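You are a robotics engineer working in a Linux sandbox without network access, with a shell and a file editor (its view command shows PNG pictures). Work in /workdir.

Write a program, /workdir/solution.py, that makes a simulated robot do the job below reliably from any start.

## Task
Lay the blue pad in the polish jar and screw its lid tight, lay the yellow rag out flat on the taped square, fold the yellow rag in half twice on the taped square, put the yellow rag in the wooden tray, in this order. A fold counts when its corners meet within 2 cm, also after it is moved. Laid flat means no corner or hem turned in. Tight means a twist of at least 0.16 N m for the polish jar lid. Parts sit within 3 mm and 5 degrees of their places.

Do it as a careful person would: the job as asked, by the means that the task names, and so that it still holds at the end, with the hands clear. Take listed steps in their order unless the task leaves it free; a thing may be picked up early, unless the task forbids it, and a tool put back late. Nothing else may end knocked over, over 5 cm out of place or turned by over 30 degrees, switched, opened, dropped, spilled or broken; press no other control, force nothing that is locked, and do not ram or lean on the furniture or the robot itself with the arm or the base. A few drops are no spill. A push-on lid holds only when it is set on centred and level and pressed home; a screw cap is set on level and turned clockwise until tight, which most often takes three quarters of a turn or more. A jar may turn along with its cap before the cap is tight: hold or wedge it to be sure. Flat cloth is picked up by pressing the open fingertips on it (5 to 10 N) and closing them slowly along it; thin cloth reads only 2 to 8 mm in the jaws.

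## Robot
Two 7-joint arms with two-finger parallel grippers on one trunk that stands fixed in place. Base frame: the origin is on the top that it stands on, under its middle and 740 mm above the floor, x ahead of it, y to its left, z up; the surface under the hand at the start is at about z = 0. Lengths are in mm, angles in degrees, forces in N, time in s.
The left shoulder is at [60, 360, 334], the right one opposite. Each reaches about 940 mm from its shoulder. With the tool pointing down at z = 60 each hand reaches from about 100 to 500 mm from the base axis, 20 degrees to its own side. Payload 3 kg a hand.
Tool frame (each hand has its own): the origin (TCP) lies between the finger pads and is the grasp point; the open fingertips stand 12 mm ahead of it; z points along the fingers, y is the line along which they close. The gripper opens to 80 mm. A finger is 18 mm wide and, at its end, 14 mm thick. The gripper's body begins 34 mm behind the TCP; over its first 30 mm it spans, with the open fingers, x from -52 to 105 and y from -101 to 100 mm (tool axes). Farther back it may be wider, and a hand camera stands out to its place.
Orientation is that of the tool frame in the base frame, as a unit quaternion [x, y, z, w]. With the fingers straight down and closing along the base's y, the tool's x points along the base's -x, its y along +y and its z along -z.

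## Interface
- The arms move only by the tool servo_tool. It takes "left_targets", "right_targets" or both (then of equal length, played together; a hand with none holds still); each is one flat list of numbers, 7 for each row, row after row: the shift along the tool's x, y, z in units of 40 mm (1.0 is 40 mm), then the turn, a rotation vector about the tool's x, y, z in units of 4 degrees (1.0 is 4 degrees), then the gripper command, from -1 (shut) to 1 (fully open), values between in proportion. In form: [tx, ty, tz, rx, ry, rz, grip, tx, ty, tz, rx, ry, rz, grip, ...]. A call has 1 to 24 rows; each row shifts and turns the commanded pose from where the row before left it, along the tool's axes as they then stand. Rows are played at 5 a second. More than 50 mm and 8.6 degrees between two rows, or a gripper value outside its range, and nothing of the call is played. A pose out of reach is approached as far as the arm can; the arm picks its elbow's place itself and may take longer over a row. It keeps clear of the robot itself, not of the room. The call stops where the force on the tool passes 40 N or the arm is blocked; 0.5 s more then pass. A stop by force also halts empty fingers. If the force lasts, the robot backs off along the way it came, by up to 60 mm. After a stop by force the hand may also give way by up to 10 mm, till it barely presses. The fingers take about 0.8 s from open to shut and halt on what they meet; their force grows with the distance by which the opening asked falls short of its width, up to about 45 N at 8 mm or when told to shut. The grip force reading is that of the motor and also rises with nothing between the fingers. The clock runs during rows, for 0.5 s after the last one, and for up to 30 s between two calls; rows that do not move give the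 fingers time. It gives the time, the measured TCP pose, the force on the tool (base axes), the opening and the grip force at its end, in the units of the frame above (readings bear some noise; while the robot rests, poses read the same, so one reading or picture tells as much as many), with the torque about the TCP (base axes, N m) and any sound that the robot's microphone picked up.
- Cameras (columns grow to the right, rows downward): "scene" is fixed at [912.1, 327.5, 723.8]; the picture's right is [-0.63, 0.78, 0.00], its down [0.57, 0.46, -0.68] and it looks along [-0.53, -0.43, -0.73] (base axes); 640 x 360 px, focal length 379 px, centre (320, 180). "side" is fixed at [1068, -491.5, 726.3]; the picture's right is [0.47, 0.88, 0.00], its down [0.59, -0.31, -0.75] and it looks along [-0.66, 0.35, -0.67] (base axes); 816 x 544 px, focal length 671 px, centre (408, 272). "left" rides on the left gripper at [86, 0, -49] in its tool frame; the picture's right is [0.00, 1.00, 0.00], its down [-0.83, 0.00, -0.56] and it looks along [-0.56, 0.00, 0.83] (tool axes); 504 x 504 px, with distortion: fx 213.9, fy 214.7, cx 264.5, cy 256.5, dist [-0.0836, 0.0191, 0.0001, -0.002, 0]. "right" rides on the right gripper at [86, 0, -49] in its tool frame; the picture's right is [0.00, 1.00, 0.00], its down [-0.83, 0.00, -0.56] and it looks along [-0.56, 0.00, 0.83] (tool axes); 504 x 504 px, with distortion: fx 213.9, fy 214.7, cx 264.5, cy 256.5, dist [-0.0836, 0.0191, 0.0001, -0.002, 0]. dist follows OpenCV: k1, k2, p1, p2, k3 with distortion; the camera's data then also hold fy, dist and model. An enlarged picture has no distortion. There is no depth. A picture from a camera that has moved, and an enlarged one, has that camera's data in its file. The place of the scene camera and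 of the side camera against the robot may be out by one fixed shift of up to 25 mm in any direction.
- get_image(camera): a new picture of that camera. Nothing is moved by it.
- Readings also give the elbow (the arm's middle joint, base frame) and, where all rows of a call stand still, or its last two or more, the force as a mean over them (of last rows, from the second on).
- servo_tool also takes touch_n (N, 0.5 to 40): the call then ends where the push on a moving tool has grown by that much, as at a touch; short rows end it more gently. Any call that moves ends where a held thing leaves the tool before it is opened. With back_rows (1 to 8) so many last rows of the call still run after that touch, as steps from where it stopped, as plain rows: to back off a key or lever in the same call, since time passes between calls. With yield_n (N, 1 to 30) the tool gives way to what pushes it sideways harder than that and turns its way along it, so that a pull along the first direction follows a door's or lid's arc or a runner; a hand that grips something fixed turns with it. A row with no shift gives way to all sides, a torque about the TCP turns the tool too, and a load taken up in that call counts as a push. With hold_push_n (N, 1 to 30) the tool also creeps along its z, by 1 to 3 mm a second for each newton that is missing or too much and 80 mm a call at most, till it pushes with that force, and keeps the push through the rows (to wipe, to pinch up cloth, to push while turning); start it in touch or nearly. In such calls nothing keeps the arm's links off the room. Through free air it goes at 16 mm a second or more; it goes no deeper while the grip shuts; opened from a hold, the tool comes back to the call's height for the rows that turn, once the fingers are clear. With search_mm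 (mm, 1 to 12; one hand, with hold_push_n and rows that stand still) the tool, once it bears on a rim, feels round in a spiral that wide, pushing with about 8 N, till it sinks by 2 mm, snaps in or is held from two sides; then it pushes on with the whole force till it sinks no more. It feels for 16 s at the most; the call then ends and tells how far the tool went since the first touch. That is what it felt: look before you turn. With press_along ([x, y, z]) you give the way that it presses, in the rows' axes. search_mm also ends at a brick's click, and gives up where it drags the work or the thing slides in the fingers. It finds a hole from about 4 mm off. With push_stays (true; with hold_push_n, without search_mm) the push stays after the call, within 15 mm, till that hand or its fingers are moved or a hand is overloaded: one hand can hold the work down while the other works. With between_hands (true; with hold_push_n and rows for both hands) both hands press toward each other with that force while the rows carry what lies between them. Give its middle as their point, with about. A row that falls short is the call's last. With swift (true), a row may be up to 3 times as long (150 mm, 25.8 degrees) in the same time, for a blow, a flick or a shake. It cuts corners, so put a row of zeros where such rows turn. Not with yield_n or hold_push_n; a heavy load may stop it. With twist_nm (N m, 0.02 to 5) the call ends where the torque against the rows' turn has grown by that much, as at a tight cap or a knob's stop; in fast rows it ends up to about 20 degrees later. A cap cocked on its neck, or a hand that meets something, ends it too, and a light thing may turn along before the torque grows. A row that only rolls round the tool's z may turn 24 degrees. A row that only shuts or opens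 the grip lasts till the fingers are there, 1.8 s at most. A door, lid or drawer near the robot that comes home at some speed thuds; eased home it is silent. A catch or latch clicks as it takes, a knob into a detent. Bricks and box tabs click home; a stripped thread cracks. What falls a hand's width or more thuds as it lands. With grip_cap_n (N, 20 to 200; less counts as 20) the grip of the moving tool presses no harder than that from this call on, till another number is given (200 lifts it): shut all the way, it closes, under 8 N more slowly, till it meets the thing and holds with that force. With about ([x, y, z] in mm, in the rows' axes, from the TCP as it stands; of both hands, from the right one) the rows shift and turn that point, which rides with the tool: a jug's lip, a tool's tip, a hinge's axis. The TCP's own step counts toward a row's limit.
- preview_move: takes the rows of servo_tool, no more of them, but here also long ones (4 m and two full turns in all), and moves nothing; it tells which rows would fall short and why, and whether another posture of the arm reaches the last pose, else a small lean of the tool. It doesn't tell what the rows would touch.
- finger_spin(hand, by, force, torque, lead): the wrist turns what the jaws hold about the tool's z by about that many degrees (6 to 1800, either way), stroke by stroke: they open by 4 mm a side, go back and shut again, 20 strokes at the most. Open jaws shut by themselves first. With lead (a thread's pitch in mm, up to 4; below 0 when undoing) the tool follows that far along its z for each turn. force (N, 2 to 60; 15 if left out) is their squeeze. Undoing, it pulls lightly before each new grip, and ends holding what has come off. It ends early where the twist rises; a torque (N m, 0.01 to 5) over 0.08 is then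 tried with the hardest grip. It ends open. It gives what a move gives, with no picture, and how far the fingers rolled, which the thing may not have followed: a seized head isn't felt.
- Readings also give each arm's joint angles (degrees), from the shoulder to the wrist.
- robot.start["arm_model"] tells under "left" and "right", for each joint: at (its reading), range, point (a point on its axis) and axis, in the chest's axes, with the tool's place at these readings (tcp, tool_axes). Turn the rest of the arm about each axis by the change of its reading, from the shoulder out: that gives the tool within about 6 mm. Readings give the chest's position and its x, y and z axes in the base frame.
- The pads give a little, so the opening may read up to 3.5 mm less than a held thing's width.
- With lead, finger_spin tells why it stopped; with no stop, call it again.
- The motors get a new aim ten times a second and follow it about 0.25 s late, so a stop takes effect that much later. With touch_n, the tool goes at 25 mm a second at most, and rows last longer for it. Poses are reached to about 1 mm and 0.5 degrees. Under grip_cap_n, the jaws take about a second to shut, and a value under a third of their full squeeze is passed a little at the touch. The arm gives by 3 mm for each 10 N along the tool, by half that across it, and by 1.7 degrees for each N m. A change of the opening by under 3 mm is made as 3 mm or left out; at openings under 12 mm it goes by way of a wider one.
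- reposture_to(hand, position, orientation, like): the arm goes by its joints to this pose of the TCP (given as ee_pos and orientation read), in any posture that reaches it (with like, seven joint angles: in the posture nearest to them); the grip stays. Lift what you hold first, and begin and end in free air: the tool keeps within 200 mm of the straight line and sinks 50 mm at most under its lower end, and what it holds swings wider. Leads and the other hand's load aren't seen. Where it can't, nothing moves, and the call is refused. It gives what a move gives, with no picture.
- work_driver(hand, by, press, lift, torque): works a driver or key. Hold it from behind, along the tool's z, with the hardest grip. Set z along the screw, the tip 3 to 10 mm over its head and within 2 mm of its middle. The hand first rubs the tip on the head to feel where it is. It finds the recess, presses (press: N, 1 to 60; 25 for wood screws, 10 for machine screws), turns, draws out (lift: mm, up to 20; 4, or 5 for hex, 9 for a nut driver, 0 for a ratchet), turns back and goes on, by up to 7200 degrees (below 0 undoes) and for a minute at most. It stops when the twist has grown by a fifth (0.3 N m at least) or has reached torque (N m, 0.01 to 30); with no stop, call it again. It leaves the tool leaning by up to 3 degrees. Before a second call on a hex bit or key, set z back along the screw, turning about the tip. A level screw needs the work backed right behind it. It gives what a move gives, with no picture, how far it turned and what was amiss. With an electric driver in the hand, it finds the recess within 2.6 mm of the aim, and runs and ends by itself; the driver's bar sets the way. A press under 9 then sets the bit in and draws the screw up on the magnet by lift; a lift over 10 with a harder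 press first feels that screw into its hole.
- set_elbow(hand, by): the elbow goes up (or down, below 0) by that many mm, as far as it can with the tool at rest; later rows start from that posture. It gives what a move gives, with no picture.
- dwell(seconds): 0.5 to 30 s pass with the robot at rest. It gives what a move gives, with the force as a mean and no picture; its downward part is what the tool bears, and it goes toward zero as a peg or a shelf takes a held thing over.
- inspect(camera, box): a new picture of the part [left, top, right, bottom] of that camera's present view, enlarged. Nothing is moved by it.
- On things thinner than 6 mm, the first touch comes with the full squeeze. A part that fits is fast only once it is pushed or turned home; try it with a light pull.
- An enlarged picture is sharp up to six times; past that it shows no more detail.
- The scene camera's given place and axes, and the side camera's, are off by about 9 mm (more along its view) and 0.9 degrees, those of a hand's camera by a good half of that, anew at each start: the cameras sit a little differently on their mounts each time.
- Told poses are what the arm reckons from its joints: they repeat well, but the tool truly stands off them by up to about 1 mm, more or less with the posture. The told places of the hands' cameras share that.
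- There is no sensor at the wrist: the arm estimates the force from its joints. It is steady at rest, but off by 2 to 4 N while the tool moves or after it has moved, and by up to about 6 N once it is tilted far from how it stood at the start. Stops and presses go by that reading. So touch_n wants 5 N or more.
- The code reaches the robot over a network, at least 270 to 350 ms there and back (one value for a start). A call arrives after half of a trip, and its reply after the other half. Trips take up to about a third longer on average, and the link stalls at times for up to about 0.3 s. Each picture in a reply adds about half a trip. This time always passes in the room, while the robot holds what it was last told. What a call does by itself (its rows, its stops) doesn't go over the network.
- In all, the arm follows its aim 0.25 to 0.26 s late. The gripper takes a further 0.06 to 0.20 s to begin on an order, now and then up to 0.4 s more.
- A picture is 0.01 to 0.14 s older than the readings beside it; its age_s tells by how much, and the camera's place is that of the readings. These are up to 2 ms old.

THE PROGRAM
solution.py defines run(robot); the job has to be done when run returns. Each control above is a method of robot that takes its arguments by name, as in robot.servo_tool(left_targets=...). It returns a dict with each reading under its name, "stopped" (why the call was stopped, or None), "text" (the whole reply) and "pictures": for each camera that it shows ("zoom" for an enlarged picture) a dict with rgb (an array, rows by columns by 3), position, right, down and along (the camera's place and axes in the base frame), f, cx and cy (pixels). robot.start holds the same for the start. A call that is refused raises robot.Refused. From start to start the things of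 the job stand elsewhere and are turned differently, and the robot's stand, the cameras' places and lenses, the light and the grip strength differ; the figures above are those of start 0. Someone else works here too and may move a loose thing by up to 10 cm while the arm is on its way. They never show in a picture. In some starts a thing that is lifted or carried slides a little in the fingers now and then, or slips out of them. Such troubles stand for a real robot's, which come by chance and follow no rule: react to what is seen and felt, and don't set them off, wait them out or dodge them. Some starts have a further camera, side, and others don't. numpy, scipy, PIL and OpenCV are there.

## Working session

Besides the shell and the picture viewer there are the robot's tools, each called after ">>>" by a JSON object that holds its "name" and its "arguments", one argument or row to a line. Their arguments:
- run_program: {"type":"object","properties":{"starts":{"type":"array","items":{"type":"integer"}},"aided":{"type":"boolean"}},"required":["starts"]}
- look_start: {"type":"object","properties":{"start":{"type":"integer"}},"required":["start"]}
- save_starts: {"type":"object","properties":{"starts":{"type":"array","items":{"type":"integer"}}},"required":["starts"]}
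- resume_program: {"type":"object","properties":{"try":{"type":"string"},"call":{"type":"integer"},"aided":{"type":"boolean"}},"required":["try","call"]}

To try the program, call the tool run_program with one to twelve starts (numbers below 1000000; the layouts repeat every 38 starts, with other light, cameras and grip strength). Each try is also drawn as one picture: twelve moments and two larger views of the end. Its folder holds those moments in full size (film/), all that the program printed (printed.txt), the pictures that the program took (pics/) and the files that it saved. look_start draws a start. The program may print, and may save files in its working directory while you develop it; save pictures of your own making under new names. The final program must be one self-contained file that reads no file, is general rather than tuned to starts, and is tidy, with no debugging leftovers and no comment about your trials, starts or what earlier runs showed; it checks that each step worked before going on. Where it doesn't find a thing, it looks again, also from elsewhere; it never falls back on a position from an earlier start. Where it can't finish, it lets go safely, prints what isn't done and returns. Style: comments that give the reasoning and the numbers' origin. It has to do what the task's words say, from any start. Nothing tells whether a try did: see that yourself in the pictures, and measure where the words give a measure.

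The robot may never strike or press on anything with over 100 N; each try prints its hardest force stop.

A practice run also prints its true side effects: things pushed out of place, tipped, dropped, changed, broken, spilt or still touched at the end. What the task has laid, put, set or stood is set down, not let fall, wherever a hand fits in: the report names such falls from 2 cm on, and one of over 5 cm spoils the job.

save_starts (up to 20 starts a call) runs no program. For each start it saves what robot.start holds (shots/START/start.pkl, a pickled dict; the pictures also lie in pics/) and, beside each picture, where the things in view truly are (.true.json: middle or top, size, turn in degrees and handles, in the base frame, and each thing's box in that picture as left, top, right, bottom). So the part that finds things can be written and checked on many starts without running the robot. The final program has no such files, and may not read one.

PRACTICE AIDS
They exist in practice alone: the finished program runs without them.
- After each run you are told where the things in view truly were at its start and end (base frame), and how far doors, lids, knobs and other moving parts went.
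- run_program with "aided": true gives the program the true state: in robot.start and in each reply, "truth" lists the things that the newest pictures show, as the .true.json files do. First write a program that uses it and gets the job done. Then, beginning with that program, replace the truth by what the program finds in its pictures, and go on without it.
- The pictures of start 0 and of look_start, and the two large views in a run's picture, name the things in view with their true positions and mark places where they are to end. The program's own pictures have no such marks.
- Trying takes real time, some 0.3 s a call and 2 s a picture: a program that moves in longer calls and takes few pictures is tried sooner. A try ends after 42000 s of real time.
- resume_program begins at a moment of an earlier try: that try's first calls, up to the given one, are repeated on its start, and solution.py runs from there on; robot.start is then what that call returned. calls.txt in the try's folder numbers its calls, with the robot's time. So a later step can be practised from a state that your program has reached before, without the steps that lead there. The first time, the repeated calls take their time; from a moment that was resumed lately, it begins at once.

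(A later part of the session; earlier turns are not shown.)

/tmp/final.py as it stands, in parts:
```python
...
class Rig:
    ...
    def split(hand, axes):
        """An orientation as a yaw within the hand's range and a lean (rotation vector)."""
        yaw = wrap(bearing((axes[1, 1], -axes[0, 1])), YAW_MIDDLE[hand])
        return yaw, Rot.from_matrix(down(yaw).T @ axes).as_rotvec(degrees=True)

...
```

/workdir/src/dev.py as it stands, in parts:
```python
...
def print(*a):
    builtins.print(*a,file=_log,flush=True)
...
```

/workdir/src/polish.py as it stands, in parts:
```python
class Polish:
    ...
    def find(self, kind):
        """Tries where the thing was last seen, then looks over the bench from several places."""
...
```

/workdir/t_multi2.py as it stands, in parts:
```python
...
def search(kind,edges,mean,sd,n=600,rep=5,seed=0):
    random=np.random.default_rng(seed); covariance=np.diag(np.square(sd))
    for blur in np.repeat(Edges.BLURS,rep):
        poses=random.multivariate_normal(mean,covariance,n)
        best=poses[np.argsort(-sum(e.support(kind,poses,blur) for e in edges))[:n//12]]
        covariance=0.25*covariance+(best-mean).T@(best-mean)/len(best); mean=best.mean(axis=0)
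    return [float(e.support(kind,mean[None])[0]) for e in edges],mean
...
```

```bash
cd /workdir; cat src/rig.py; cat src/dev*.py | head -130; ls runs | tail -5
```

```text
# Joint 7 gives each hand about 330 degrees of yaw over the bench; these are the middles.
YAW_MIDDLE = {"left": -100.0, "right": 52.0}
# Distances from the shoulder at which the elbow is folded right in, and nearly straight.
NEAREST, FARTHEST = 270, 790


class Rig:
    """The two arms, moved by goals in the base frame. A goal is (position, axes, opening);
    what is None or left out stays. Rows count from the pose last asked for, not from the
    measured one, so that pose is tracked here."""

    def __init__(self, robot):
        self.robot, self.now, self.frame = robot, robot.start, Frame()
        self.opening = {hand: self.width(hand) for hand in HANDS}
        self.aim, self.postures = {}, {}
        self.sync()

    def work_in(self, frame):
        """From now on, poses count in this frame instead of the base frame."""
        self.frame = frame
        self.aim = {hand: (frame.point(pos), frame.axes(axes)) for hand, (pos, axes) in self.aim.items()}

    def pos(self, hand):
        return self.frame.point(self.now[hand + "_ee_pos"])

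    def axes(self, hand):
        return self.frame.axes(Rot.from_quat(self.now[hand + "_orientation"]).as_matrix())

    def shoulder(self, hand):
        return self.frame.point([60, 360 if hand == "left" else -360, 334])

    def reaches(self, hand, xy):
        """Whether the hand gets down to the top here while it points straight down."""
        return NEAREST < length(xy - self.shoulder(hand)[:2]) < FARTHEST

    def within_reach(self, hand, pos, axes):
        """The position, moved away from the shoulder if the elbow can't fold far enough for it.
        By the arm's model the wrist lies 207 mm behind the TCP and 88 mm off the tool's axis, and
        comes no nearer to the shoulder than 212 mm."""
        away = pos - 207 * axes[:, 2] - self.shoulder(hand)
        missing = 88 + np.sqrt(max(212 ** 2 - away[2] ** 2, 0)) - length(away[:2])
        return pos + max(missing, 0) * at(unit(away[:2]), 0)

    def width(self, hand):
        return float(self.now[hand + "_width"])

    def force(self, hand):
        return self.frame.axes(self.now[hand + "_force"])

    def sync(self, hands=HANDS):
        for hand in hands:
            self.aim[hand] = (self.pos(hand), self.axes(hand))

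    @staticmethod
    def split(hand, axes):
        """An orientation as a yaw within the hand's range and a lean (rotation vector)."""
        yaw = wrap(bearing((axes[1, 1], -axes[0, 1])), YAW_MIDDLE[hand])
        return yaw, Rot.from_matrix(down(yaw).T @ axes).as_rotvec(degrees=True)

    def yaw(self, hand):
        return self.split(hand, self.aim[hand][1])[0]

    def play(self, paths, **options):
        """Plays poses (position, axes, opening), one a row. False if cut short."""
        first = 0
        while first < len(next(iter(paths.values()))):
            targets = {}
            for hand, path in paths.items():
                rows = []
                for pos, axes, opening in path[first:first + 24]:
                    last_pos, last_axes = self.aim[hand]
                    rows += [*(last_axes.T @ (pos - last_pos) / 40),
                             *(Rot.from_matrix(last_axes.T @ axes).as_rotvec(degrees=True) / 4),
                             np.clip(opening / 40 - 1, -1, 1)]
                    self.aim[hand], self.opening[hand] = (pos, axes), opening
                targets[hand + "_targets"] = np.round(rows, 6).tolist()
            self.now = self.robot.servo_tool(**targets, **options)
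            stop = self.now["stopped"] or ""
            if not stop and "out of reach" not in self.now["text"]:
                first += 24
                continue
            self.sync(paths)
            row = re.search(r"row (\d+)", stop)
            if row:
                first += int(row.group(1)) - 1
                self.opening.update({hand: path[first][2] for hand, path in paths.items()})
            if not row or "left the tool" not in stop:
                return False
            # Cloth that shifts in the jaws also sets this stop off, so the move is finished
            # (by a half step, as the arm lags) and the caller checks what is still held.
            paths = {hand: [((self.aim[hand][0] + path[first][0]) / 2,
                             halfway(self.aim[hand][1], path[first][1]), path[first][2])] + path[first:]
                     for hand, path in paths.items()}
            first = 0
        return True

    def follow(self, legs, **options):
        """Straight legs in one go. A leg maps hands to goals, and may give "step" (mm a
        row) and "rest" (rows of standing still at its end)."""
        hands = [hand for hand in HANDS if any(hand in leg for leg in legs)]
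        last = {hand: (*self.aim[hand], self.opening[hand]) for hand in hands}
        paths = {hand: [] for hand in hands}
        for leg in legs:
            count, ends = 1, {}
            for hand in hands:
                goal = (*leg.get(hand, ()), None, None, None)
                pos, axes, opening = (old if new is None else new for old, new in zip(last[hand], goal))
                a, b = (np.r_[p, np.hstack(self.split(hand, r))] for p, r in (last[hand][:2], (pos, axes)))
                ends[hand] = (a, b, opening)
                # A row may be 50 mm and 8.6 degrees long.
                count = max(count, int(np.ceil(length(b[:3] - a[:3]) / leg.get("step", 45) - 1e-6)),
                            int(np.ceil(length(b[3:] - a[3:]) / 7.5)))
            for hand, (a, b, opening) in ends.items():
                for share in np.minimum(np.arange(1, count + leg.get("rest", 0) + 1) / count, 1):
                    x = a + (b - a) * share
                    axes = down(x[3]) @ Rot.from_rotvec(x[4:], degrees=True).as_matrix()
                    paths[hand].append((self.within_reach(hand, x[:3], axes), axes, opening))
                last[hand] = (x[:3], axes, opening)
        return self.play(paths, **options)

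    def move(self, **leg):
        return self.follow([leg])

    def travel(self, **goals):
        """A move of empty hands through free air. An arm that has wound itself into a posture
        from which it can't go on is first taken back to the one in which it began."""
        if self.move(**goals):
            return True
        for hand in goals:
            self.unwind(hand)
        return self.move(**goals)

    def unwind(self, hand):
        start = self.robot.start
        self.move(**{hand: (at(self.pos(hand), max(self.pos(hand)[2], 250)),)})
        self.reposture(hand, start, start[hand + "_joint angles"])

    def keep_posture(self, place):
        """The elbows wander from move to move until the arms get in each other's way, so at a
        place that is visited often they are taken back to where they were on the first visit."""
        for hand in HANDS:
            joints = list(self.now[hand + "_joint angles"])
            first = self.postures.setdefault((hand, place), joints)
            if np.abs(np.subtract(joints, first)).max() > 12:
                print("    repost", hand[0], lst(joints), lst(first))  #dev
                self.reposture(hand, self.now, first)

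    def reposture(self, hand, readings, joints):
        """This is refused if the other arm is in the way; the caller sees whether its next move works."""
        with contextlib.suppress(self.robot.Refused):
            self.now = self.robot.reposture_to(hand=hand, position=list(readings[hand + "_ee_pos"]),
                                               orientation=list(readings[hand + "_orientation"]), like=list(joints))
        self.sync([hand])

    def lower(self, hand, z):
        """Goes down to z, or till the hand or its load touches something."""
        return self.follow([{hand: (at(self.aim[hand][0], z),), "step": 2.5}], touch_n=8)

    def release(self, hand, opening):
        """Takes the push off (the arm gives 0.3 mm a newton) and opens gently."""
        self.sync([hand])
        eased = self.pos(hand) + UP * 0.3 * max(self.force(hand)[2], 0)
        self.follow([{hand: (eased,), "rest": 1}, {hand: (None, None, self.width(hand) + 4)},
                     {hand: (None, None, opening), "rest": 1}])
        self.sync([hand])

    def clear(self):
        """Sets down whatever is still held, and lifts both hands away."""
        for hand in HANDS:
            if self.opening[hand] < 30 and self.width(hand) > 1:
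                self.lower(hand, 20)
                self.release(hand, min(self.width(hand) + 20, 80))
        self.move(**{hand: (at(self.pos(hand), max(self.pos(hand)[2], 250)),) for hand in HANDS})

    def roll(self, hand, by, step=22.0, **options):
        """Turns a hand about its own axis, clockwise from above. Such rows may be 24 degrees."""
        pos, axes = self.aim[hand]
        count = int(np.ceil(abs(by) / step - 0.01))
        return self.play({hand: [(pos, axes @ turn(UP, by * (i + 1) / count), self.opening[hand])
                                 for i in range(count)]}, **options)


import builtins, os
def start_no(): return int(os.getcwd().split('start')[-1].split('_')[0])
_log=open('log.txt','a')
def print(*a):
    builtins.print(*a,file=_log,flush=True)
def rag(r):
    t=[t for t in r.get('truth',[]) if t['name']=='yellow rag']
    return t[0] if t else None
def ragp(r):
    t=rag(r)
    return f"RAG {[[int(x) for x in c] for c in t['own_corners']]} open {t['lies_open']} top {t['top_z']}" if t else 'RAG none'

_play=Rig.play
def _logged(self,paths,**o):
    ok=_play(self,paths,**o)
    why=self.now['stopped'] or 'reach '+' '.join(l for l in self.now['text'].split('\n') if 'out of reach' in l)
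    if not ok and 'as much as was asked' not in why: print('    cut',int(self.now['time']),why[:150],*[lst(self.now[h+'_joint angles']) for h in paths])
    return ok
Rig.play=_logged
import pickle
np.set_printoptions(precision=0, suppress=True, linewidth=200)
VAR={}
def lst(a): return str(np.round(a).astype(int).tolist()).replace(' ','')
def TC(job,fresh=True,cam='right'):
    r=job.rig.robot.get_image(camera=cam) if fresh else job.eyes.reply
    t=rag(r)
    if not t and fresh: t=rag(job.rig.robot.get_image(camera='scene'))
    return (np.array([job.rig.frame.point(c) for c in t['own_corners']]),t) if t else (None,None)
def order(job,C):
    # corners in the order far right, far left, near left, near right of the last flat state
    if C is None: return C
    d=[length(C[i]-C[i-1]) for i in range(4)]
    if min(d)>280: job.order=[int((C[:,:2]@v).argmax()) for v in ((1,-1),(1,1),(-1,1),(-1,-1))]
    return C[getattr(job,'order',[0,1,2,3])]
def offs(C,u):
    v=across(u); D=(C[:,:2]-C[1,:2])@np.array([u,v]).T
    return 'u'+lst(D[:,0])+' v'+lst(D[:,1])+' max %d'%max(length(a-b) for a in C for b in C)
def describe(C,t,u=np.array([1.,0])):
    d=lambda i,j:length(C[i]-C[j]); big=max(d(i,j) for i in range(4) for j in range(4))
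    if big<110: return 'Q '+offs(C,u)+' z'+lst(C[:,2])+' top %d'%t['top_z']
    if max(d(0,1),d(2,3))<80: return 'H far'+lst((C[0]-C[1])[:2])+' near'+lst((C[3]-C[2])[:2])+' top %d'%t['top_z']
    if t['lies_open']>.85: return 'F '+lst([d(1,2),d(2,3),d(3,0),d(0,1)])+' z'+lst(C[:,2])+' mid'+lst(C.mean(0)[:2])+' top %d %.2f'%(t['top_z'],t['lies_open'])
    return 'C '+lst(C[:,:2])+' top %d %.2f'%(t['top_z'],t['lies_open'])
def save(tag,view,**k):
    n=len([f for f in os.listdir('.') if f.startswith('look')])
    pickle.dump(dict(view=dict(view.__dict__,rgb=view.rgb.clip(0,255).round().astype('u1')),**k),open('look%02d_%s.pkl'%(n,tag),'wb'))
def seen(job,o,view,u=np.array([1.,0])):
    C,t=TC(job,False); C=order(job,C); job.look_y=-1 if o.centre[1]<-220 else 0
    if view: save('look',view,C=C,t=t)
    print('SEEN t%d'%job.rig.now['time'],lst(o.sides),'s%d'%o.strays(),'A%.1f'%(o.area/1e3),'|',describe(C,t,u) if t else '')
def gather(job,tag,v):
    K,t=TC(job); u=-across(v)
    if not t: return tag
    K=K[getattr(job,'order',[0,1,2,3])]
    return '%s f%d n%d sk%d'%(tag,(K[1]-K[0])[:2]@u,(K[3]-K[2])[:2]@u,(K[2]+K[3]-K[0]-K[1])[:2]@v/2)
def closeup(job,o,tag):
    job.rig.travel(right=(at(o.centre+[0,55],230),down(90,30),80))
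    v=job.eyes.close_view('right',at(o.centre,8),125); C,t=TC(job,False); save(tag,v,C=order(job,C),t=t,centre=o.centre)
def forced(job):
    f=job.tries<=VAR.get('again',0)
    return f
def quick(job,yaw):
    C,t=TC(job); C=order(job,C)
    return describe(C,t,heading(yaw)) if t else ''
def ruin(job):
    # after the tray, or when told, the good fold is undone to practise the recovery
    return job.look_y<0
def run(robot):
    try: main(robot)
    except Exception:
        import traceback; print(traceback.format_exc())
import pickle
NAMES={'jar':'polish jar','pad':'blue polish pad','lid':'polish jar lid'}
def true_things(job,r):
    return {k:(job.rig.frame.point(t['centre']),t['yaw'],t['tilt']) for k,n in NAMES.items() for t in r.get('truth',[]) if t['name']==n and 'centre' in t}
def f1(a): return str(np.round(np.asarray(a,float),1).tolist()).replace(' ','')
def keep(job,tag,views,thing=None,top=None):
    T=true_things(job,job.eyes.reply); n=len([f for f in os.listdir('.') if f.startswith('keep')])
    D=[dict(v.__dict__,rgb=v.rgb.clip(0,255).round().astype('u1')) for v in views]
    pickle.dump(dict(views=D,T=T,top=top,pose=thing.pose if thing else None),open('keep%02d_%s.pkl'%(n,tag),'wb'))
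    if thing:
        c=thing.top-thing.axis*thing.kind.height/2; t=T.get(tag)
        print('SAW t%d'%job.rig.now['time'],tag,f1(thing.top),'t%.0f fit %.2f'%(thing.tilt,thing.fit),*(('err',f1(c-t[0]),'t%d'%t[2]) if t else ()))
def state(job,tag,look=True):
    g=job.rig; r=g.now; s=''
    if look:
        T=true_things(job,g.robot.get_image(camera='left'))
        if 'jar' in T:
            j=T['jar']; s='jar%s y%d t%d'%(lst(j[0]),j[1],j[2])+''.join(' %s%s y%d t%d'%(k,lst(T[k][0]-j[0]),wrap(T[k][1]-j[1]),T[k][2]) for k in ('pad','lid') if k in T and length(T[k][0]-j[0])<60)
    print('  %s t%d'%(tag,r['time']),f1(g.pos('left')),'F'+lst(g.force('left')),'M%.2f w%.1f g%d'%(r['left_moment'][2],g.width('left'),r['left_finger_force']),s)
VAR.update(tmax=800)
def state(job,tag,look=False,_s=state): _s(job,tag,look)
def seen(job,o,view,u=np.array([1.,0])):
    C,t=TC(job,False); C=order(job,C)
    save('look',view,C=C,t=t,centre=o.grid.place(np.array(o.grid.shape)/2))
    print('SEEN t%d'%job.rig.now['time'],lst(o.sides),'s%d'%o.strays(),'A%.1f'%(o.area/1e3),'|',describe(C,t,u) if t else '')
def keep(job,tag,views,thing=None,top=None):
    if thing:
        t=true_things(job,job.eyes.reply).get(tag); c=thing.top-thing.axis*thing.kind.height/2
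        print('SAW t%d'%job.rig.now['time'],tag,f1(thing.top),'t%.0f fit %.2f'%(thing.tilt,thing.fit),*(('err',f1(c-t[0]),'t%d'%t[2]) if t else ()))
def side_seen(job,view,o,hand,gaps):
    C,t=TC(job,False); save('side'+hand,view,C=C,t=t,centre=(0,0),corners=o.corners)
    if hand=='right': print('  gaps',lst(gaps),'z',lst([C[np.linalg.norm(C[:,:2]-c,axis=1).argmin(),2] for c in o.corners]) if t else '')
_run=run
def mock_run(robot):
    g=Rig(robot); e=Eyes(g)
    r=Rag(g,e,at((0,300),63),Box((60,300),(115,40),0)); r.tray=Box((30,-350),120,5); globals()['find_tray']=lambda *a:Box((30,-350),120,5)
    o=r.look(); r.open_up(o); r.shake_out(o,True); r.draw_to_middle(o); r.fold_first(o); r.fold_second(o); w=g.width; g.width=lambda h:5; r.put_away(o); r.is_plain(o.centre,4); VAR['tmax']=500
    r.do(); g.clear(); print('END')
def run(robot):
    if 'mock' in os.getcwd(): return mock_run(robot)
    setup(); print('VAR',*['%s=%s'%x for x in VAR.items()])
    _run(robot)
056_start3
056_start32
056_start4
056_start5
056_start9
```

```bash
cd /workdir; for s in 2 5 14 32; do echo "== $s"; cut -c1-150 runs/056_start$s/log.txt; done; cat src/geo.py | head -80
```

```text
== 2
VAR tmax=300 ns=2 inset=60 skim=1.5 touch=6
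SEEN t28 [230,180,237,101] s46 A34.0 | C [[98,-28],[65,53],[16,97],[-147,-86]] top 62 0.29
  cost 66
  grips [4,95,-165] [-138,-75,47]
   pinch z12.8 w2.7 w2.3
  taut 300 F3 w3.1 2.3 > 2.7 2.3
    repost l [35,-33,-24,153,-15,58,-36] [15,-30,-4,154,-3,57,-47]
SEEN t81 [371,328,364,332] s5 A121.5 | F [370,328,370,333] z[1,1,2,1] mid[-13,-7] top 7 0.98
  smooth z16.0 F2 by[-3,-2] z15.8 F-2 by[-10,-10] > F2 F-1
    repost r [114,36,-83,105,10,86,-65] [25,10,22,104,-23,90,-38]
SEEN t109 [370,334,371,329] s3 A123.5 | F [370,335,377,331] z[1,1,1,1] mid[-17,-11] top 5 0.99
  gaps [-7,-5,-6,-8,-9,-11,-6,-9] z [1,1,1,1]
SEEN t117 [370,334,371,330] s5 A123.5 | F [370,335,377,331] z[1,1,1,1] mid[-17,-11] top 5 0.99
  gaps [-8,-5,-6,-8,-9,-10,-8,-9] z [1,1,1,1]
  STEP fold_first stalls 0 ext 199
   pinch z12.8 w2.7 w3.1
  w1 52
    repost r [54,9,-9,105,-20,88,-42] [25,10,22,104,-23,90,-38]
SEEN t160 [371,168,368,166] s3 A62.4 | H far[7,-7] near[2,-4] top 12
  STEP fold_second stalls 0 ext 186
   pinch z12.8 w6.6
  G w6.6 4.7
    repost l [-95,72,119,148,-56,88,-2] [15,-30,-4,154,-3,57,-47]
SEEN t206 [193,170,188,169] s4 A32.6 | Q u[9,0,-9,-7] v[-14,0,-7,-9] max 19 z[1,2,1,3] top 24
  line 0.005
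  STEP put_away stalls 0 ext 107
   pinch z14.3 w6.2
  scoop w6.2
SEEN t236 [173,192,168,193] s3 A33.0 | Q u[7,0,-4,-3] v[-10,0,-5,-4] max 12 z[7,8,9,11] top 24
  TRAY inset 6 misfit 4.2
  line 0.005
END t236
== 5
VAR tmax=300 ns=2 inset=60 skim=3 touch=6
SEEN t29 [229,163,236,103] s54 A34.1 | C [[99,-26],[66,55],[15,99],[-146,-85]] top 62 0.29
  cost 68
  grips [6,96,-164] [-137,-77,50]
   pinch z12.8 w10.4 w2.2
  taut 309 F3 w1.7 2.2 > 1.7 2.2
    repost l [31,-32,-20,153,-12,58,-40] [11,-30,0,153,0,57,-49]
SEEN t71 [371,331,370,332] s6 A123.5 | F [373,328,375,331] z[1,1,1,1] mid[-9,-1] top 7 0.98
  smooth z16.0 F2 by[-3,6] z15.7 F1 by[-4,0] > F1 F1
    repost r [49,9,-4,105,-20,88,-40] [22,10,24,105,-24,90,-38]
SEEN t96 [372,336,373,330] s5 A124.6 | F [372,335,376,330] z[1,1,1,1] mid[-10,1] top 6 0.99
  gaps [-7,-3,-7,-10,-6,-9,-5,-10] z [1,1,1,1]
SEEN t105 [372,336,373,329] s4 A124.5 | F [372,335,376,330] z[1,1,1,1] mid[-10,1] top 6 0.99
  gaps [-6,-4,-7,-11,-6,-9,-6,-11] z [1,1,1,1]
  STEP fold_first stalls 0 ext 195
   pinch z12.8 w2.8 w2.8
  w1 52
    repost r [50,9,-5,105,-20,88,-41] [22,10,24,105,-24,90,-38]
SEEN t148 [375,171,367,166] s4 A63.1 | H far[6,-7] near[2,-5] top 13
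  STEP fold_second stalls 0 ext 187
   pinch z12.8 w2.5
  G w2.5 5.0
    repost l [-96,69,119,148,-54,86,-4] [11,-30,0,153,0,57,-49]
SEEN t192 [192,170,189,165] s7 A32.2 | Q u[10,0,-5,-1] v[-10,0,-10,-13] max 15 z[1,1,5,6] top 29
  line 0.006
  STEP put_away stalls 0 ext 110
   pinch z14.3 w4.2
  scoop w4.2
SEEN t224 [169,191,170,188] s11 A32.0 | Q u[3,0,-3,-2] v[-6,0,-5,-6] max 8 z[7,9,11,14] top 33
  TRAY inset 5 misfit 11.2
  line 0.006
END t224
== 14
VAR tmax=300 ns=2 inset=30 skim=3 touch=6
SEEN t28 [223,163,245,102] s54 A33.7 | C [[100,-27],[67,54],[17,98],[-145,-86]] top 62 0.29
  cost 68
  grips [3,96,-157] [-138,-76,48]
   pinch z12.8 w3.7 w1.9
  taut 298 F2 w3.7 1.9 > 3.7 1.9
    repost l [35,-33,-23,153,-14,58,-37] [17,-30,-6,154,-3,57,-47]
SEEN t74 [363,320,373,332] s9 A120.6 | F [361,326,377,333] z[1,1,19,1] mid[-3,5] top 19 0.97
  smooth z15.7 F0 by[-11,1] z15.7 F0 by[0,-14] > F0 F0
SEEN t95 [370,332,371,329] s8 A123.3 | F [371,336,376,331] z[1,1,5,1] mid[-6,1] top 9 1.00
  gaps [-7,-4,0,-5,-9,-9,-6,-8] z [1,5,1,1]
  smooth z15.7 F-2 by[4,5] z16.3 F1 by[3,-2] > F-1 F0
    repost r [38,9,8,105,-22,89,-39] [21,10,26,105,-24,90,-38]
SEEN t121 [371,330,370,332] s7 A124.0 | F [374,335,377,335] z[1,1,5,1] mid[-5,1] top 9 1.00
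  STEP smooth stalls 0 ext 206
  smooth z15.8 F0 by[-3,1] z15.8 F0 by[-3,-5] > F0 F0
SEEN t142 [371,333,370,329] s8 A123.9 | F [373,336,377,334] z[1,1,7,1] mid[-7,0] top 10 1.00
  STEP open_up stalls 0 ext 207
  cost 26
  grips [-164,-174,52] [187,-135,140]
   pinch z12.8 w1.5 w2.2
  taut 368 F5 w1.5 2.2 > 1.5 2.2
    repost l [38,-34,-26,153,-17,58,-35] [17,-30,-6,154,-3,57,-47]
SEEN t183 [335,370,334,369] s4 A124.5 | F [337,373,332,374] z[1,4,1,6] mid[7,-2] top 8 1.00
  STEP open_up stalls 0 ext 187
  cost 27
  grips [170,174,-130] [-146,177,-49]
   pinch z12.8 w1.9 w1.9
  taut 319 F3 w1.9 1.9 > 1.9 1.9
    repost l [32,-32,-20,153,-13,58,-39] [17,-30,-6,154,-3,57,-47]
    repost r [50,9,-5,105,-20,89,-40] [21,10,26,105,-24,90,-38]
SEEN t229 [375,332,371,332] s6 A124.6 | F [373,333,376,334] z[3,1,3,1] mid[13,-11] top 8 1.00
  gaps [-6,-3,-2,-8,-10,-10,-4,-8] z [1,3,1,3]
  STEP fold_first stalls 1 ext 208
   pinch z12.8 w0.0 w3.0
   pinch z12.1 w2.6
  w1 52
    repost r [49,9,-4,105,-20,88,-40] [21,10,26,105,-24,90,-38]
SEEN t279 [371,188,389,156] s15 A65.4 | H far[20,-3] near[20,-42] top 17
  STEP open_up stalls 0 ext 195
  shake right [-153,-77]
    cut 287 stopped in row 13 (right hand): the force on the tool passed its limit at 40 N (the readings are from after the stop); the commanded pose 
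    cut 293 stopped in row 18 (right hand): the force on the tool passed its limit at 40 N (the readings are from after the stop); the commanded pose 
   pinch z14.6 w0.0
    cut 305 stopped in row 12 (right hand): the force on the tool passed its limit at 40 N (the readings are from after the stop); the commanded pose 
    cut 309 stopped in row 14 (right hand): the force on the tool passed its limit at 40 N (the readings are from after the stop); the commanded pose 
    cut 314 stopped in row 16 (right hand): the force on the tool passed its limit at 40 N (the readings are from after the stop); the commanded pose 
   pinch z14.7 w0.4
    cut 320 stopped in row 12 (right hand): the force on the tool passed its limit at 40 N (the readings are from after the stop); the commanded pose 
    cut 324 stopped in row 14 (right hand): the force on the tool passed its limit at 40 N (the readings are from after the stop); the commanded pose 
    cut 328 stopped in row 14 (right hand): the force on the tool passed its limit at 40 N (the readings are from after the stop); the commanded pose 
   pinch z14.0 w0.0
    repost r [7,12,42,104,-27,91,-35] [21,10,26,105,-24,90,-38]
SEEN t337 [375,184,379,158] s8 A65.1 | H far[20,-4] near[13,-33] top 17
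END t337
== 32
VAR tmax=300 ns=2 inset=60 skim=3 touch=6
SEEN t29 [222,112,246,122] s61 A33.1 | C [[100,-26],[67,55],[17,99],[-145,-85]] top 62 0.29
  cost 69
  grips [4,94,-167] [-138,-76,49]
   pinch z12.8 w2.9 w1.8
  taut 297 F3 w2.7 1.8 > 2.7 1.8
    repost l [39,-29,-20,151,-12,57,-32] [21,-28,-2,152,-1,56,-40]
SEEN t78 [363,319,373,334] s8 A120.9 | F [360,332,376,334] z[1,1,1,5] mid[1,9] top 12 0.97
  smooth z15.7 F1 by[-11,-1] z15.4 F0 by[0,-18] > F0 F2
SEEN t102 [370,334,373,330] s6 A124.1 | F [370,337,377,332] z[1,2,1,4] mid[-2,4] top 5 0.99
  gaps [-6,-4,-5,-10,-2,-8,-6,-9] z [2,1,4,1]
  smooth z15.8 F0 by[4,5] z14.5 F2 by[1,-3] > F-1 F1
    repost r [35,3,6,113,-22,85,-42] [18,3,23,113,-23,86,-42]
SEEN t132 [371,331,372,334] s4 A124.5 | F [371,336,376,334] z[1,1,1,4] mid[-1,4] top 6 1.00
  gaps [-6,-4,-6,-10,-2,-9,-6,-9] z [1,1,4,1]
  STEP fold_first stalls 0 ext 201
   pinch z12.8 w2.9 w2.8
  w1 52
    repost r [49,3,-8,113,-22,85,-42] [18,3,23,113,-23,86,-42]
SEEN t175 [373,168,371,167] s3 A63.1 | H far[7,-6] near[2,-2] top 11
  STEP fold_second stalls 0 ext 189
   pinch z12.8 w3.4
  G w3.4 4.6
    cut 207 reach left hand out of reach, approached as far as the arm can: row 14 (row 14: the arm would meet the other arm; short by 10.0 mm and 0.0
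    cut 209 reach left hand out of reach, approached as far as the arm can: row 3 (row 3: the arm would meet the other arm; short by 12.0 mm and 0.0 d
    repost l [-85,71,117,146,-57,88,5] [21,-28,-2,152,-1,56,-40]
    repost r [44,3,-2,113,-22,85,-43] [18,3,23,113,-23,86,-42]
SEEN t219 [192,168,190,169] s3 A32.6 | Q u[7,0,-10,-7] v[-11,0,-8,-9] max 17 z[1,1,1,7] top 20
  line 0.013
  STEP put_away stalls 0 ext 109
   pinch z14.3 w3.9
  scoop w3.9
SEEN t251 [172,193,167,194] s4 A33.2 | Q u[7,0,-5,-7] v[-10,0,-6,-3] max 17 z[7,8,9,15] top 26
  TRAY inset 5 misfit 4.7
  line 0.006
END t251
HANDS = ("left", "right")
UP = np.array([0.0, 0.0, 1.0])


def heading(degrees):
    """Unit vectors on the table for these angles from the x axis."""
    radians = np.radians(degrees)
    return np.stack([np.cos(radians), np.sin(radians)], -1)


def bearing(vector):
    return float(np.degrees(np.arctan2(vector[1], vector[0])))


def wrap(degrees, middle=0.0):
    return (degrees - middle + 180) % 360 - 180 + middle


def length(vector):
    return float(np.linalg.norm(vector))


def unit(vector):
    return np.asarray(vector, float) / max(length(vector), 1e-9)


def at(xy, z):
    return np.array([xy[0], xy[1], z], float)


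def turn(axis, degrees):
    return Rot.from_rotvec(unit(axis) * degrees, degrees=True).as_matrix()


def halfway(a, b):
    return a @ Rot.from_rotvec(Rot.from_matrix(a.T @ b).as_rotvec() / 2).as_matrix()


def down(yaw, pitch=0.0):
    """The tool pointing down, with its camera on the side opposite to `yaw` and the jaws
    closing across it. A pitch above 0 tips the fingers toward the camera's side."""
    return turn(UP, yaw) @ turn((0, 1, 0), pitch) @ np.diag([-1.0, 1.0, -1.0])


def across(vector):
    """The vector turned a quarter turn to the left."""
    return np.array([-vector[1], vector[0]])


class Box:
    """A rectangle on the top: its middle, its half sizes and its yaw."""

    def __init__(self, middle, half, yaw):
        self.middle, self.half, self.yaw = np.asarray(middle, float), np.asarray(half, float), yaw

    def inset(self, points):
        """How far points lie inside it; below 0 they lie outside."""
        local = (np.asarray(points)[..., :2] - self.middle) @ heading([self.yaw, self.yaw + 90]).T
        return (self.half - np.abs(local)).min(axis=-1)


class Frame:
    """A frame on the bench top, given by its place and yaw in the base frame."""

    def __init__(self, origin=(0, 0), yaw=0.0):
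        self.origin, self.yaw = at(origin, 0), yaw

    def axes(self, axes):
        return turn(UP, -self.yaw) @ np.asarray(axes, float)

    def point(self, point):
        return self.axes(np.asarray(point, float) - self.origin)
```

```bash
cd /workdir; python - <<'E'
import glob,re
n=0
for f in sorted(glob.glob('runs/0[45]*_start*/log.txt')):
    L=open(f).read().split('\n')
    for i,l in enumerate(L):
        if 'STEP fold_first' in l:
            p=[];j=i+1
            while j<len(L) and not L[j].startswith('SEEN'):
                if 'pinch' in L[j]: p.append(L[j].strip())
                j+=1
            n+=1
            res=L[j] if j<len(L) else ''
            m=re.search(r'far\[(-?\d+),(-?\d+)\] near\[(-?\d+),(-?\d+)\]',res)
            bad=(not m) or max(abs(int(x)) for x in m.groups())>13
            if len(p)>1 or bad: print(f[5:-8],l[-8:],p,res[res.find('|'):][:60])
print(n)
E
```

```text
042_start101  ext 200 ['pinch z12.8 w0.0 w2.9', 'pinch z12.1 w2.9'] | H far[-2,-3] near[-1,1] top 11
042_start102  ext 189 ['pinch z12.8 w0.0 w3.0', 'pinch z12.1 w0.0', 'pinch z11.4 w3.0'] | H far[0,-3] near[-2,-1] top 13
042_start103  ext 201 ['pinch z12.8 w0.0 w0.0', 'pinch z12.1 w2.9 w2.5'] | H far[-6,-6] near[-2,-3] top 16
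042_start110  ext 207 ['pinch z12.8 w0.9 w3.0'] | C [[204,-66],[205,-74],[75,68],[3,-155]] top 66 0.31
048_start113  ext 203 ['pinch z12.8 w2.7 w0.0', 'pinch z12.1 w2.7'] | H far[-4,-5] near[-3,-2] top 15
049_start129  ext 191 ['pinch z12.8 w0.0 w2.8', 'pinch z12.1 w2.8'] | H far[-9,0] near[-3,-2] top 14
049_start132  ext 199 ['pinch z12.8 w0.0 w2.7', 'pinch z12.1 w0.0', 'pinch z11.4 w2.4'] | H far[-1,-2] near[0,-6] top 13
050_start138  ext 199 ['pinch z12.8 w0.8 w2.7', 'pinch z12.1 w2.9'] | H far[-9,0] near[-4,-3] top 13
050_start146  ext 197 ['pinch z12.8 w2.2 w2.8'] | H far[-25,-2] near[-44,17] top 22
050_start152  ext 201 ['pinch z12.8 w0.0 w2.8', 'pinch z12.1 w0.0', 'pinch z11.4 w0.0'] | F [379,336,376,297] z[1,1,3,3] mid[15,-6] top 27 0.95
051_start139  ext 191 ['pinch z12.8 w0.0 w3.0', 'pinch z12.1 w0.0', 'pinch z11.4 w3.0'] | H far[1,-3] near[1,-3] top 12
053_start140  ext 199 ['pinch z12.8 w2.4 w2.4'] | H far[-14,-3] near[-7,11] top 25
053_start153  ext 200 ['pinch z12.8 w0.0 w2.9', 'pinch z12.1 w2.9'] | H far[-1,-3] near[1,-3] top 13
053_start203  ext 202 ['pinch z12.8 w3.0 w0.3', 'pinch z12.1 w3.0'] | H far[0,-2] near[2,-3] top 13
053_start233  ext 202 ['pinch z12.8 w0.0 w2.9', 'pinch z12.1 w0.0', 'pinch z11.4 w0.0'] | F [377,331,374,297] z[1,1,1,1] mid[18,-10] top 27 0.94
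053_start237  ext 195 ['pinch z12.8 w0.0 w3.0', 'pinch z12.1 w2.8'] | H far[14,0] near[17,-42] top 17
056_start14  ext 208 ['pinch z12.8 w0.0 w3.0', 'pinch z12.1 w2.6'] | H far[20,-3] near[20,-42] top 17
86
```

```bash
cd /workdir; python - <<'E'
import glob,re,collections
zs=collections.Counter()
for f in sorted(glob.glob('runs/0[45]*_start*/log.txt')):
    L=open(f).read().split('\n')
    last=''
    for i,l in enumerate(L):
        if l.startswith('SEEN'): last=l
        if 'STEP fold_first' in l:
            j=i+1
            while j<len(L) and 'pinch' not in L[j] and not L[j].startswith('SEEN'): j+=1
            if j<len(L) and 'pinch' in L[j]: zs[L[j].split()[1]]+=1
        if l.startswith('  shake') and re.search(r'\| [HQ]',last):
            p=[];j=i+1;c=0
            while j<len(L) and not L[j].startswith('SEEN'):
                if 'pinch' in L[j] or 'trail' in L[j]: p.append(L[j].strip().replace('pinch ',''))
                c+='cut' in L[j]
                j+=1
            res=L[j] if j<len(L) else ''
            print(f[5:-8],last[last.find('|'):][2:36],l.strip(),'cuts',c,p,re.findall(r'A[\d.]+',res))
print(zs)
E
```

```text
041_start41 H far[-8,2] near[-2,-4] top 15 shake right [-146,-64] cuts 2 ['z14.6 w2.6', 'trail w2.4'] ['A53.4']
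041_start51 H far[-2,-6] near[-2,-5] top 26 shake right [-145,-63] cuts 0 ['z13.0 w2.6', 'trail w2.6'] ['A28.1']
042_start106 H far[-1,13] near[3,-5] top 19 shake right [-141,-59] cuts 0 ['z13.0 w3.5', 'trail w3.5'] ['A46.8']
048_start113 Q u[-4,0,1,-22] v[-8,0,3,-34] max  shake right [53,-336] cuts 0 ['z21.0 w3.6', 'trail w3.3'] ['A33.5']
048_start115 Q u[3,0,-1,-17] v[-10,0,-1,-34] ma shake right [-77,-368] cuts 0 ['z21.0 w2.9', 'trail w2.9'] ['A57.8']
048_start117 Q u[2,0,-1,-19] v[-10,0,2,-37] max shake right [111,-336] cuts 0 ['z21.0 w2.2', 'trail w2.2'] ['A35.6']
048_start118 Q u[-6,0,8,5] v[-1,0,4,-15] max 19 shake right [19,-314] cuts 0 ['z21.0 w2.0', 'trail w2.0'] ['A46.3']
048_start119 Q u[-3,0,6,14] v[-9,0,3,-11] max 1 shake right [-47,-339] cuts 0 ['z21.0 w0.0', 'z20.3 w2.4', 'trail w2.4'] ['A44.3']
048_start120 Q u[-2,0,3,-14] v[-15,0,3,-47] max shake right [-34,-375] cuts 0 ['z21.0 w2.4', 'trail w2.4'] ['A52.6']
048_start123 Q u[7,0,-1,16] v[-1,0,3,-4] max 18 shake right [-56,-46] cuts 0 ['z13.0 w2.9', 'trail w2.7'] ['A40.3']
048_start125 Q u[-6,0,9,23] v[-8,0,5,-9] max 29 shake right [159,-317] cuts 0 ['z21.0 w9.1', 'trail w1.9'] ['A59.1']
050_start137 Q u[27,0,-5,-2] v[-12,0,13,14] max shake right [-61,-35] cuts 0 ['z13.0 w3.1', 'trail w3.1'] ['A40.1']
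050_start137 Q u[13,0,-34,-29] v[1,0,5,-1] max  shake right [-41,-41] cuts 0 ['z13.0 w3.1', 'trail w3.1'] ['A34.7']
050_start146 H far[-25,-2] near[-44,17] top 22 shake right [-148,-52] cuts 1 ['z13.8 w3.5', 'trail w3.4'] ['A61.9']
053_start140 Q u[-4,0,-6,-2] v[-6,0,0,0] max 10 shake right [77,-308] cuts 0 ['z21.0 w2.7', 'trail w2.7'] ['A58.9']
053_start140 Q u[22,0,-7,-1] v[-8,0,5,7] max 32 shake right [-56,-35] cuts 0 ['z13.0 w3.1', 'trail w3.1'] ['A45.5']
053_start237 H far[14,0] near[17,-42] top 17 shake right [-153,-80] cuts 0 ['z13.0 w0.4', 'z12.3 w2.0', 'trail w1.8'] ['A67.9']
056_start14 H far[20,-3] near[20,-42] top 17 shake right [-153,-77] cuts 8 ['z14.6 w0.0', 'z14.7 w0.4', 'z14.0 w0.0'] ['A65.1']
Counter({'z12.8': 86})
```

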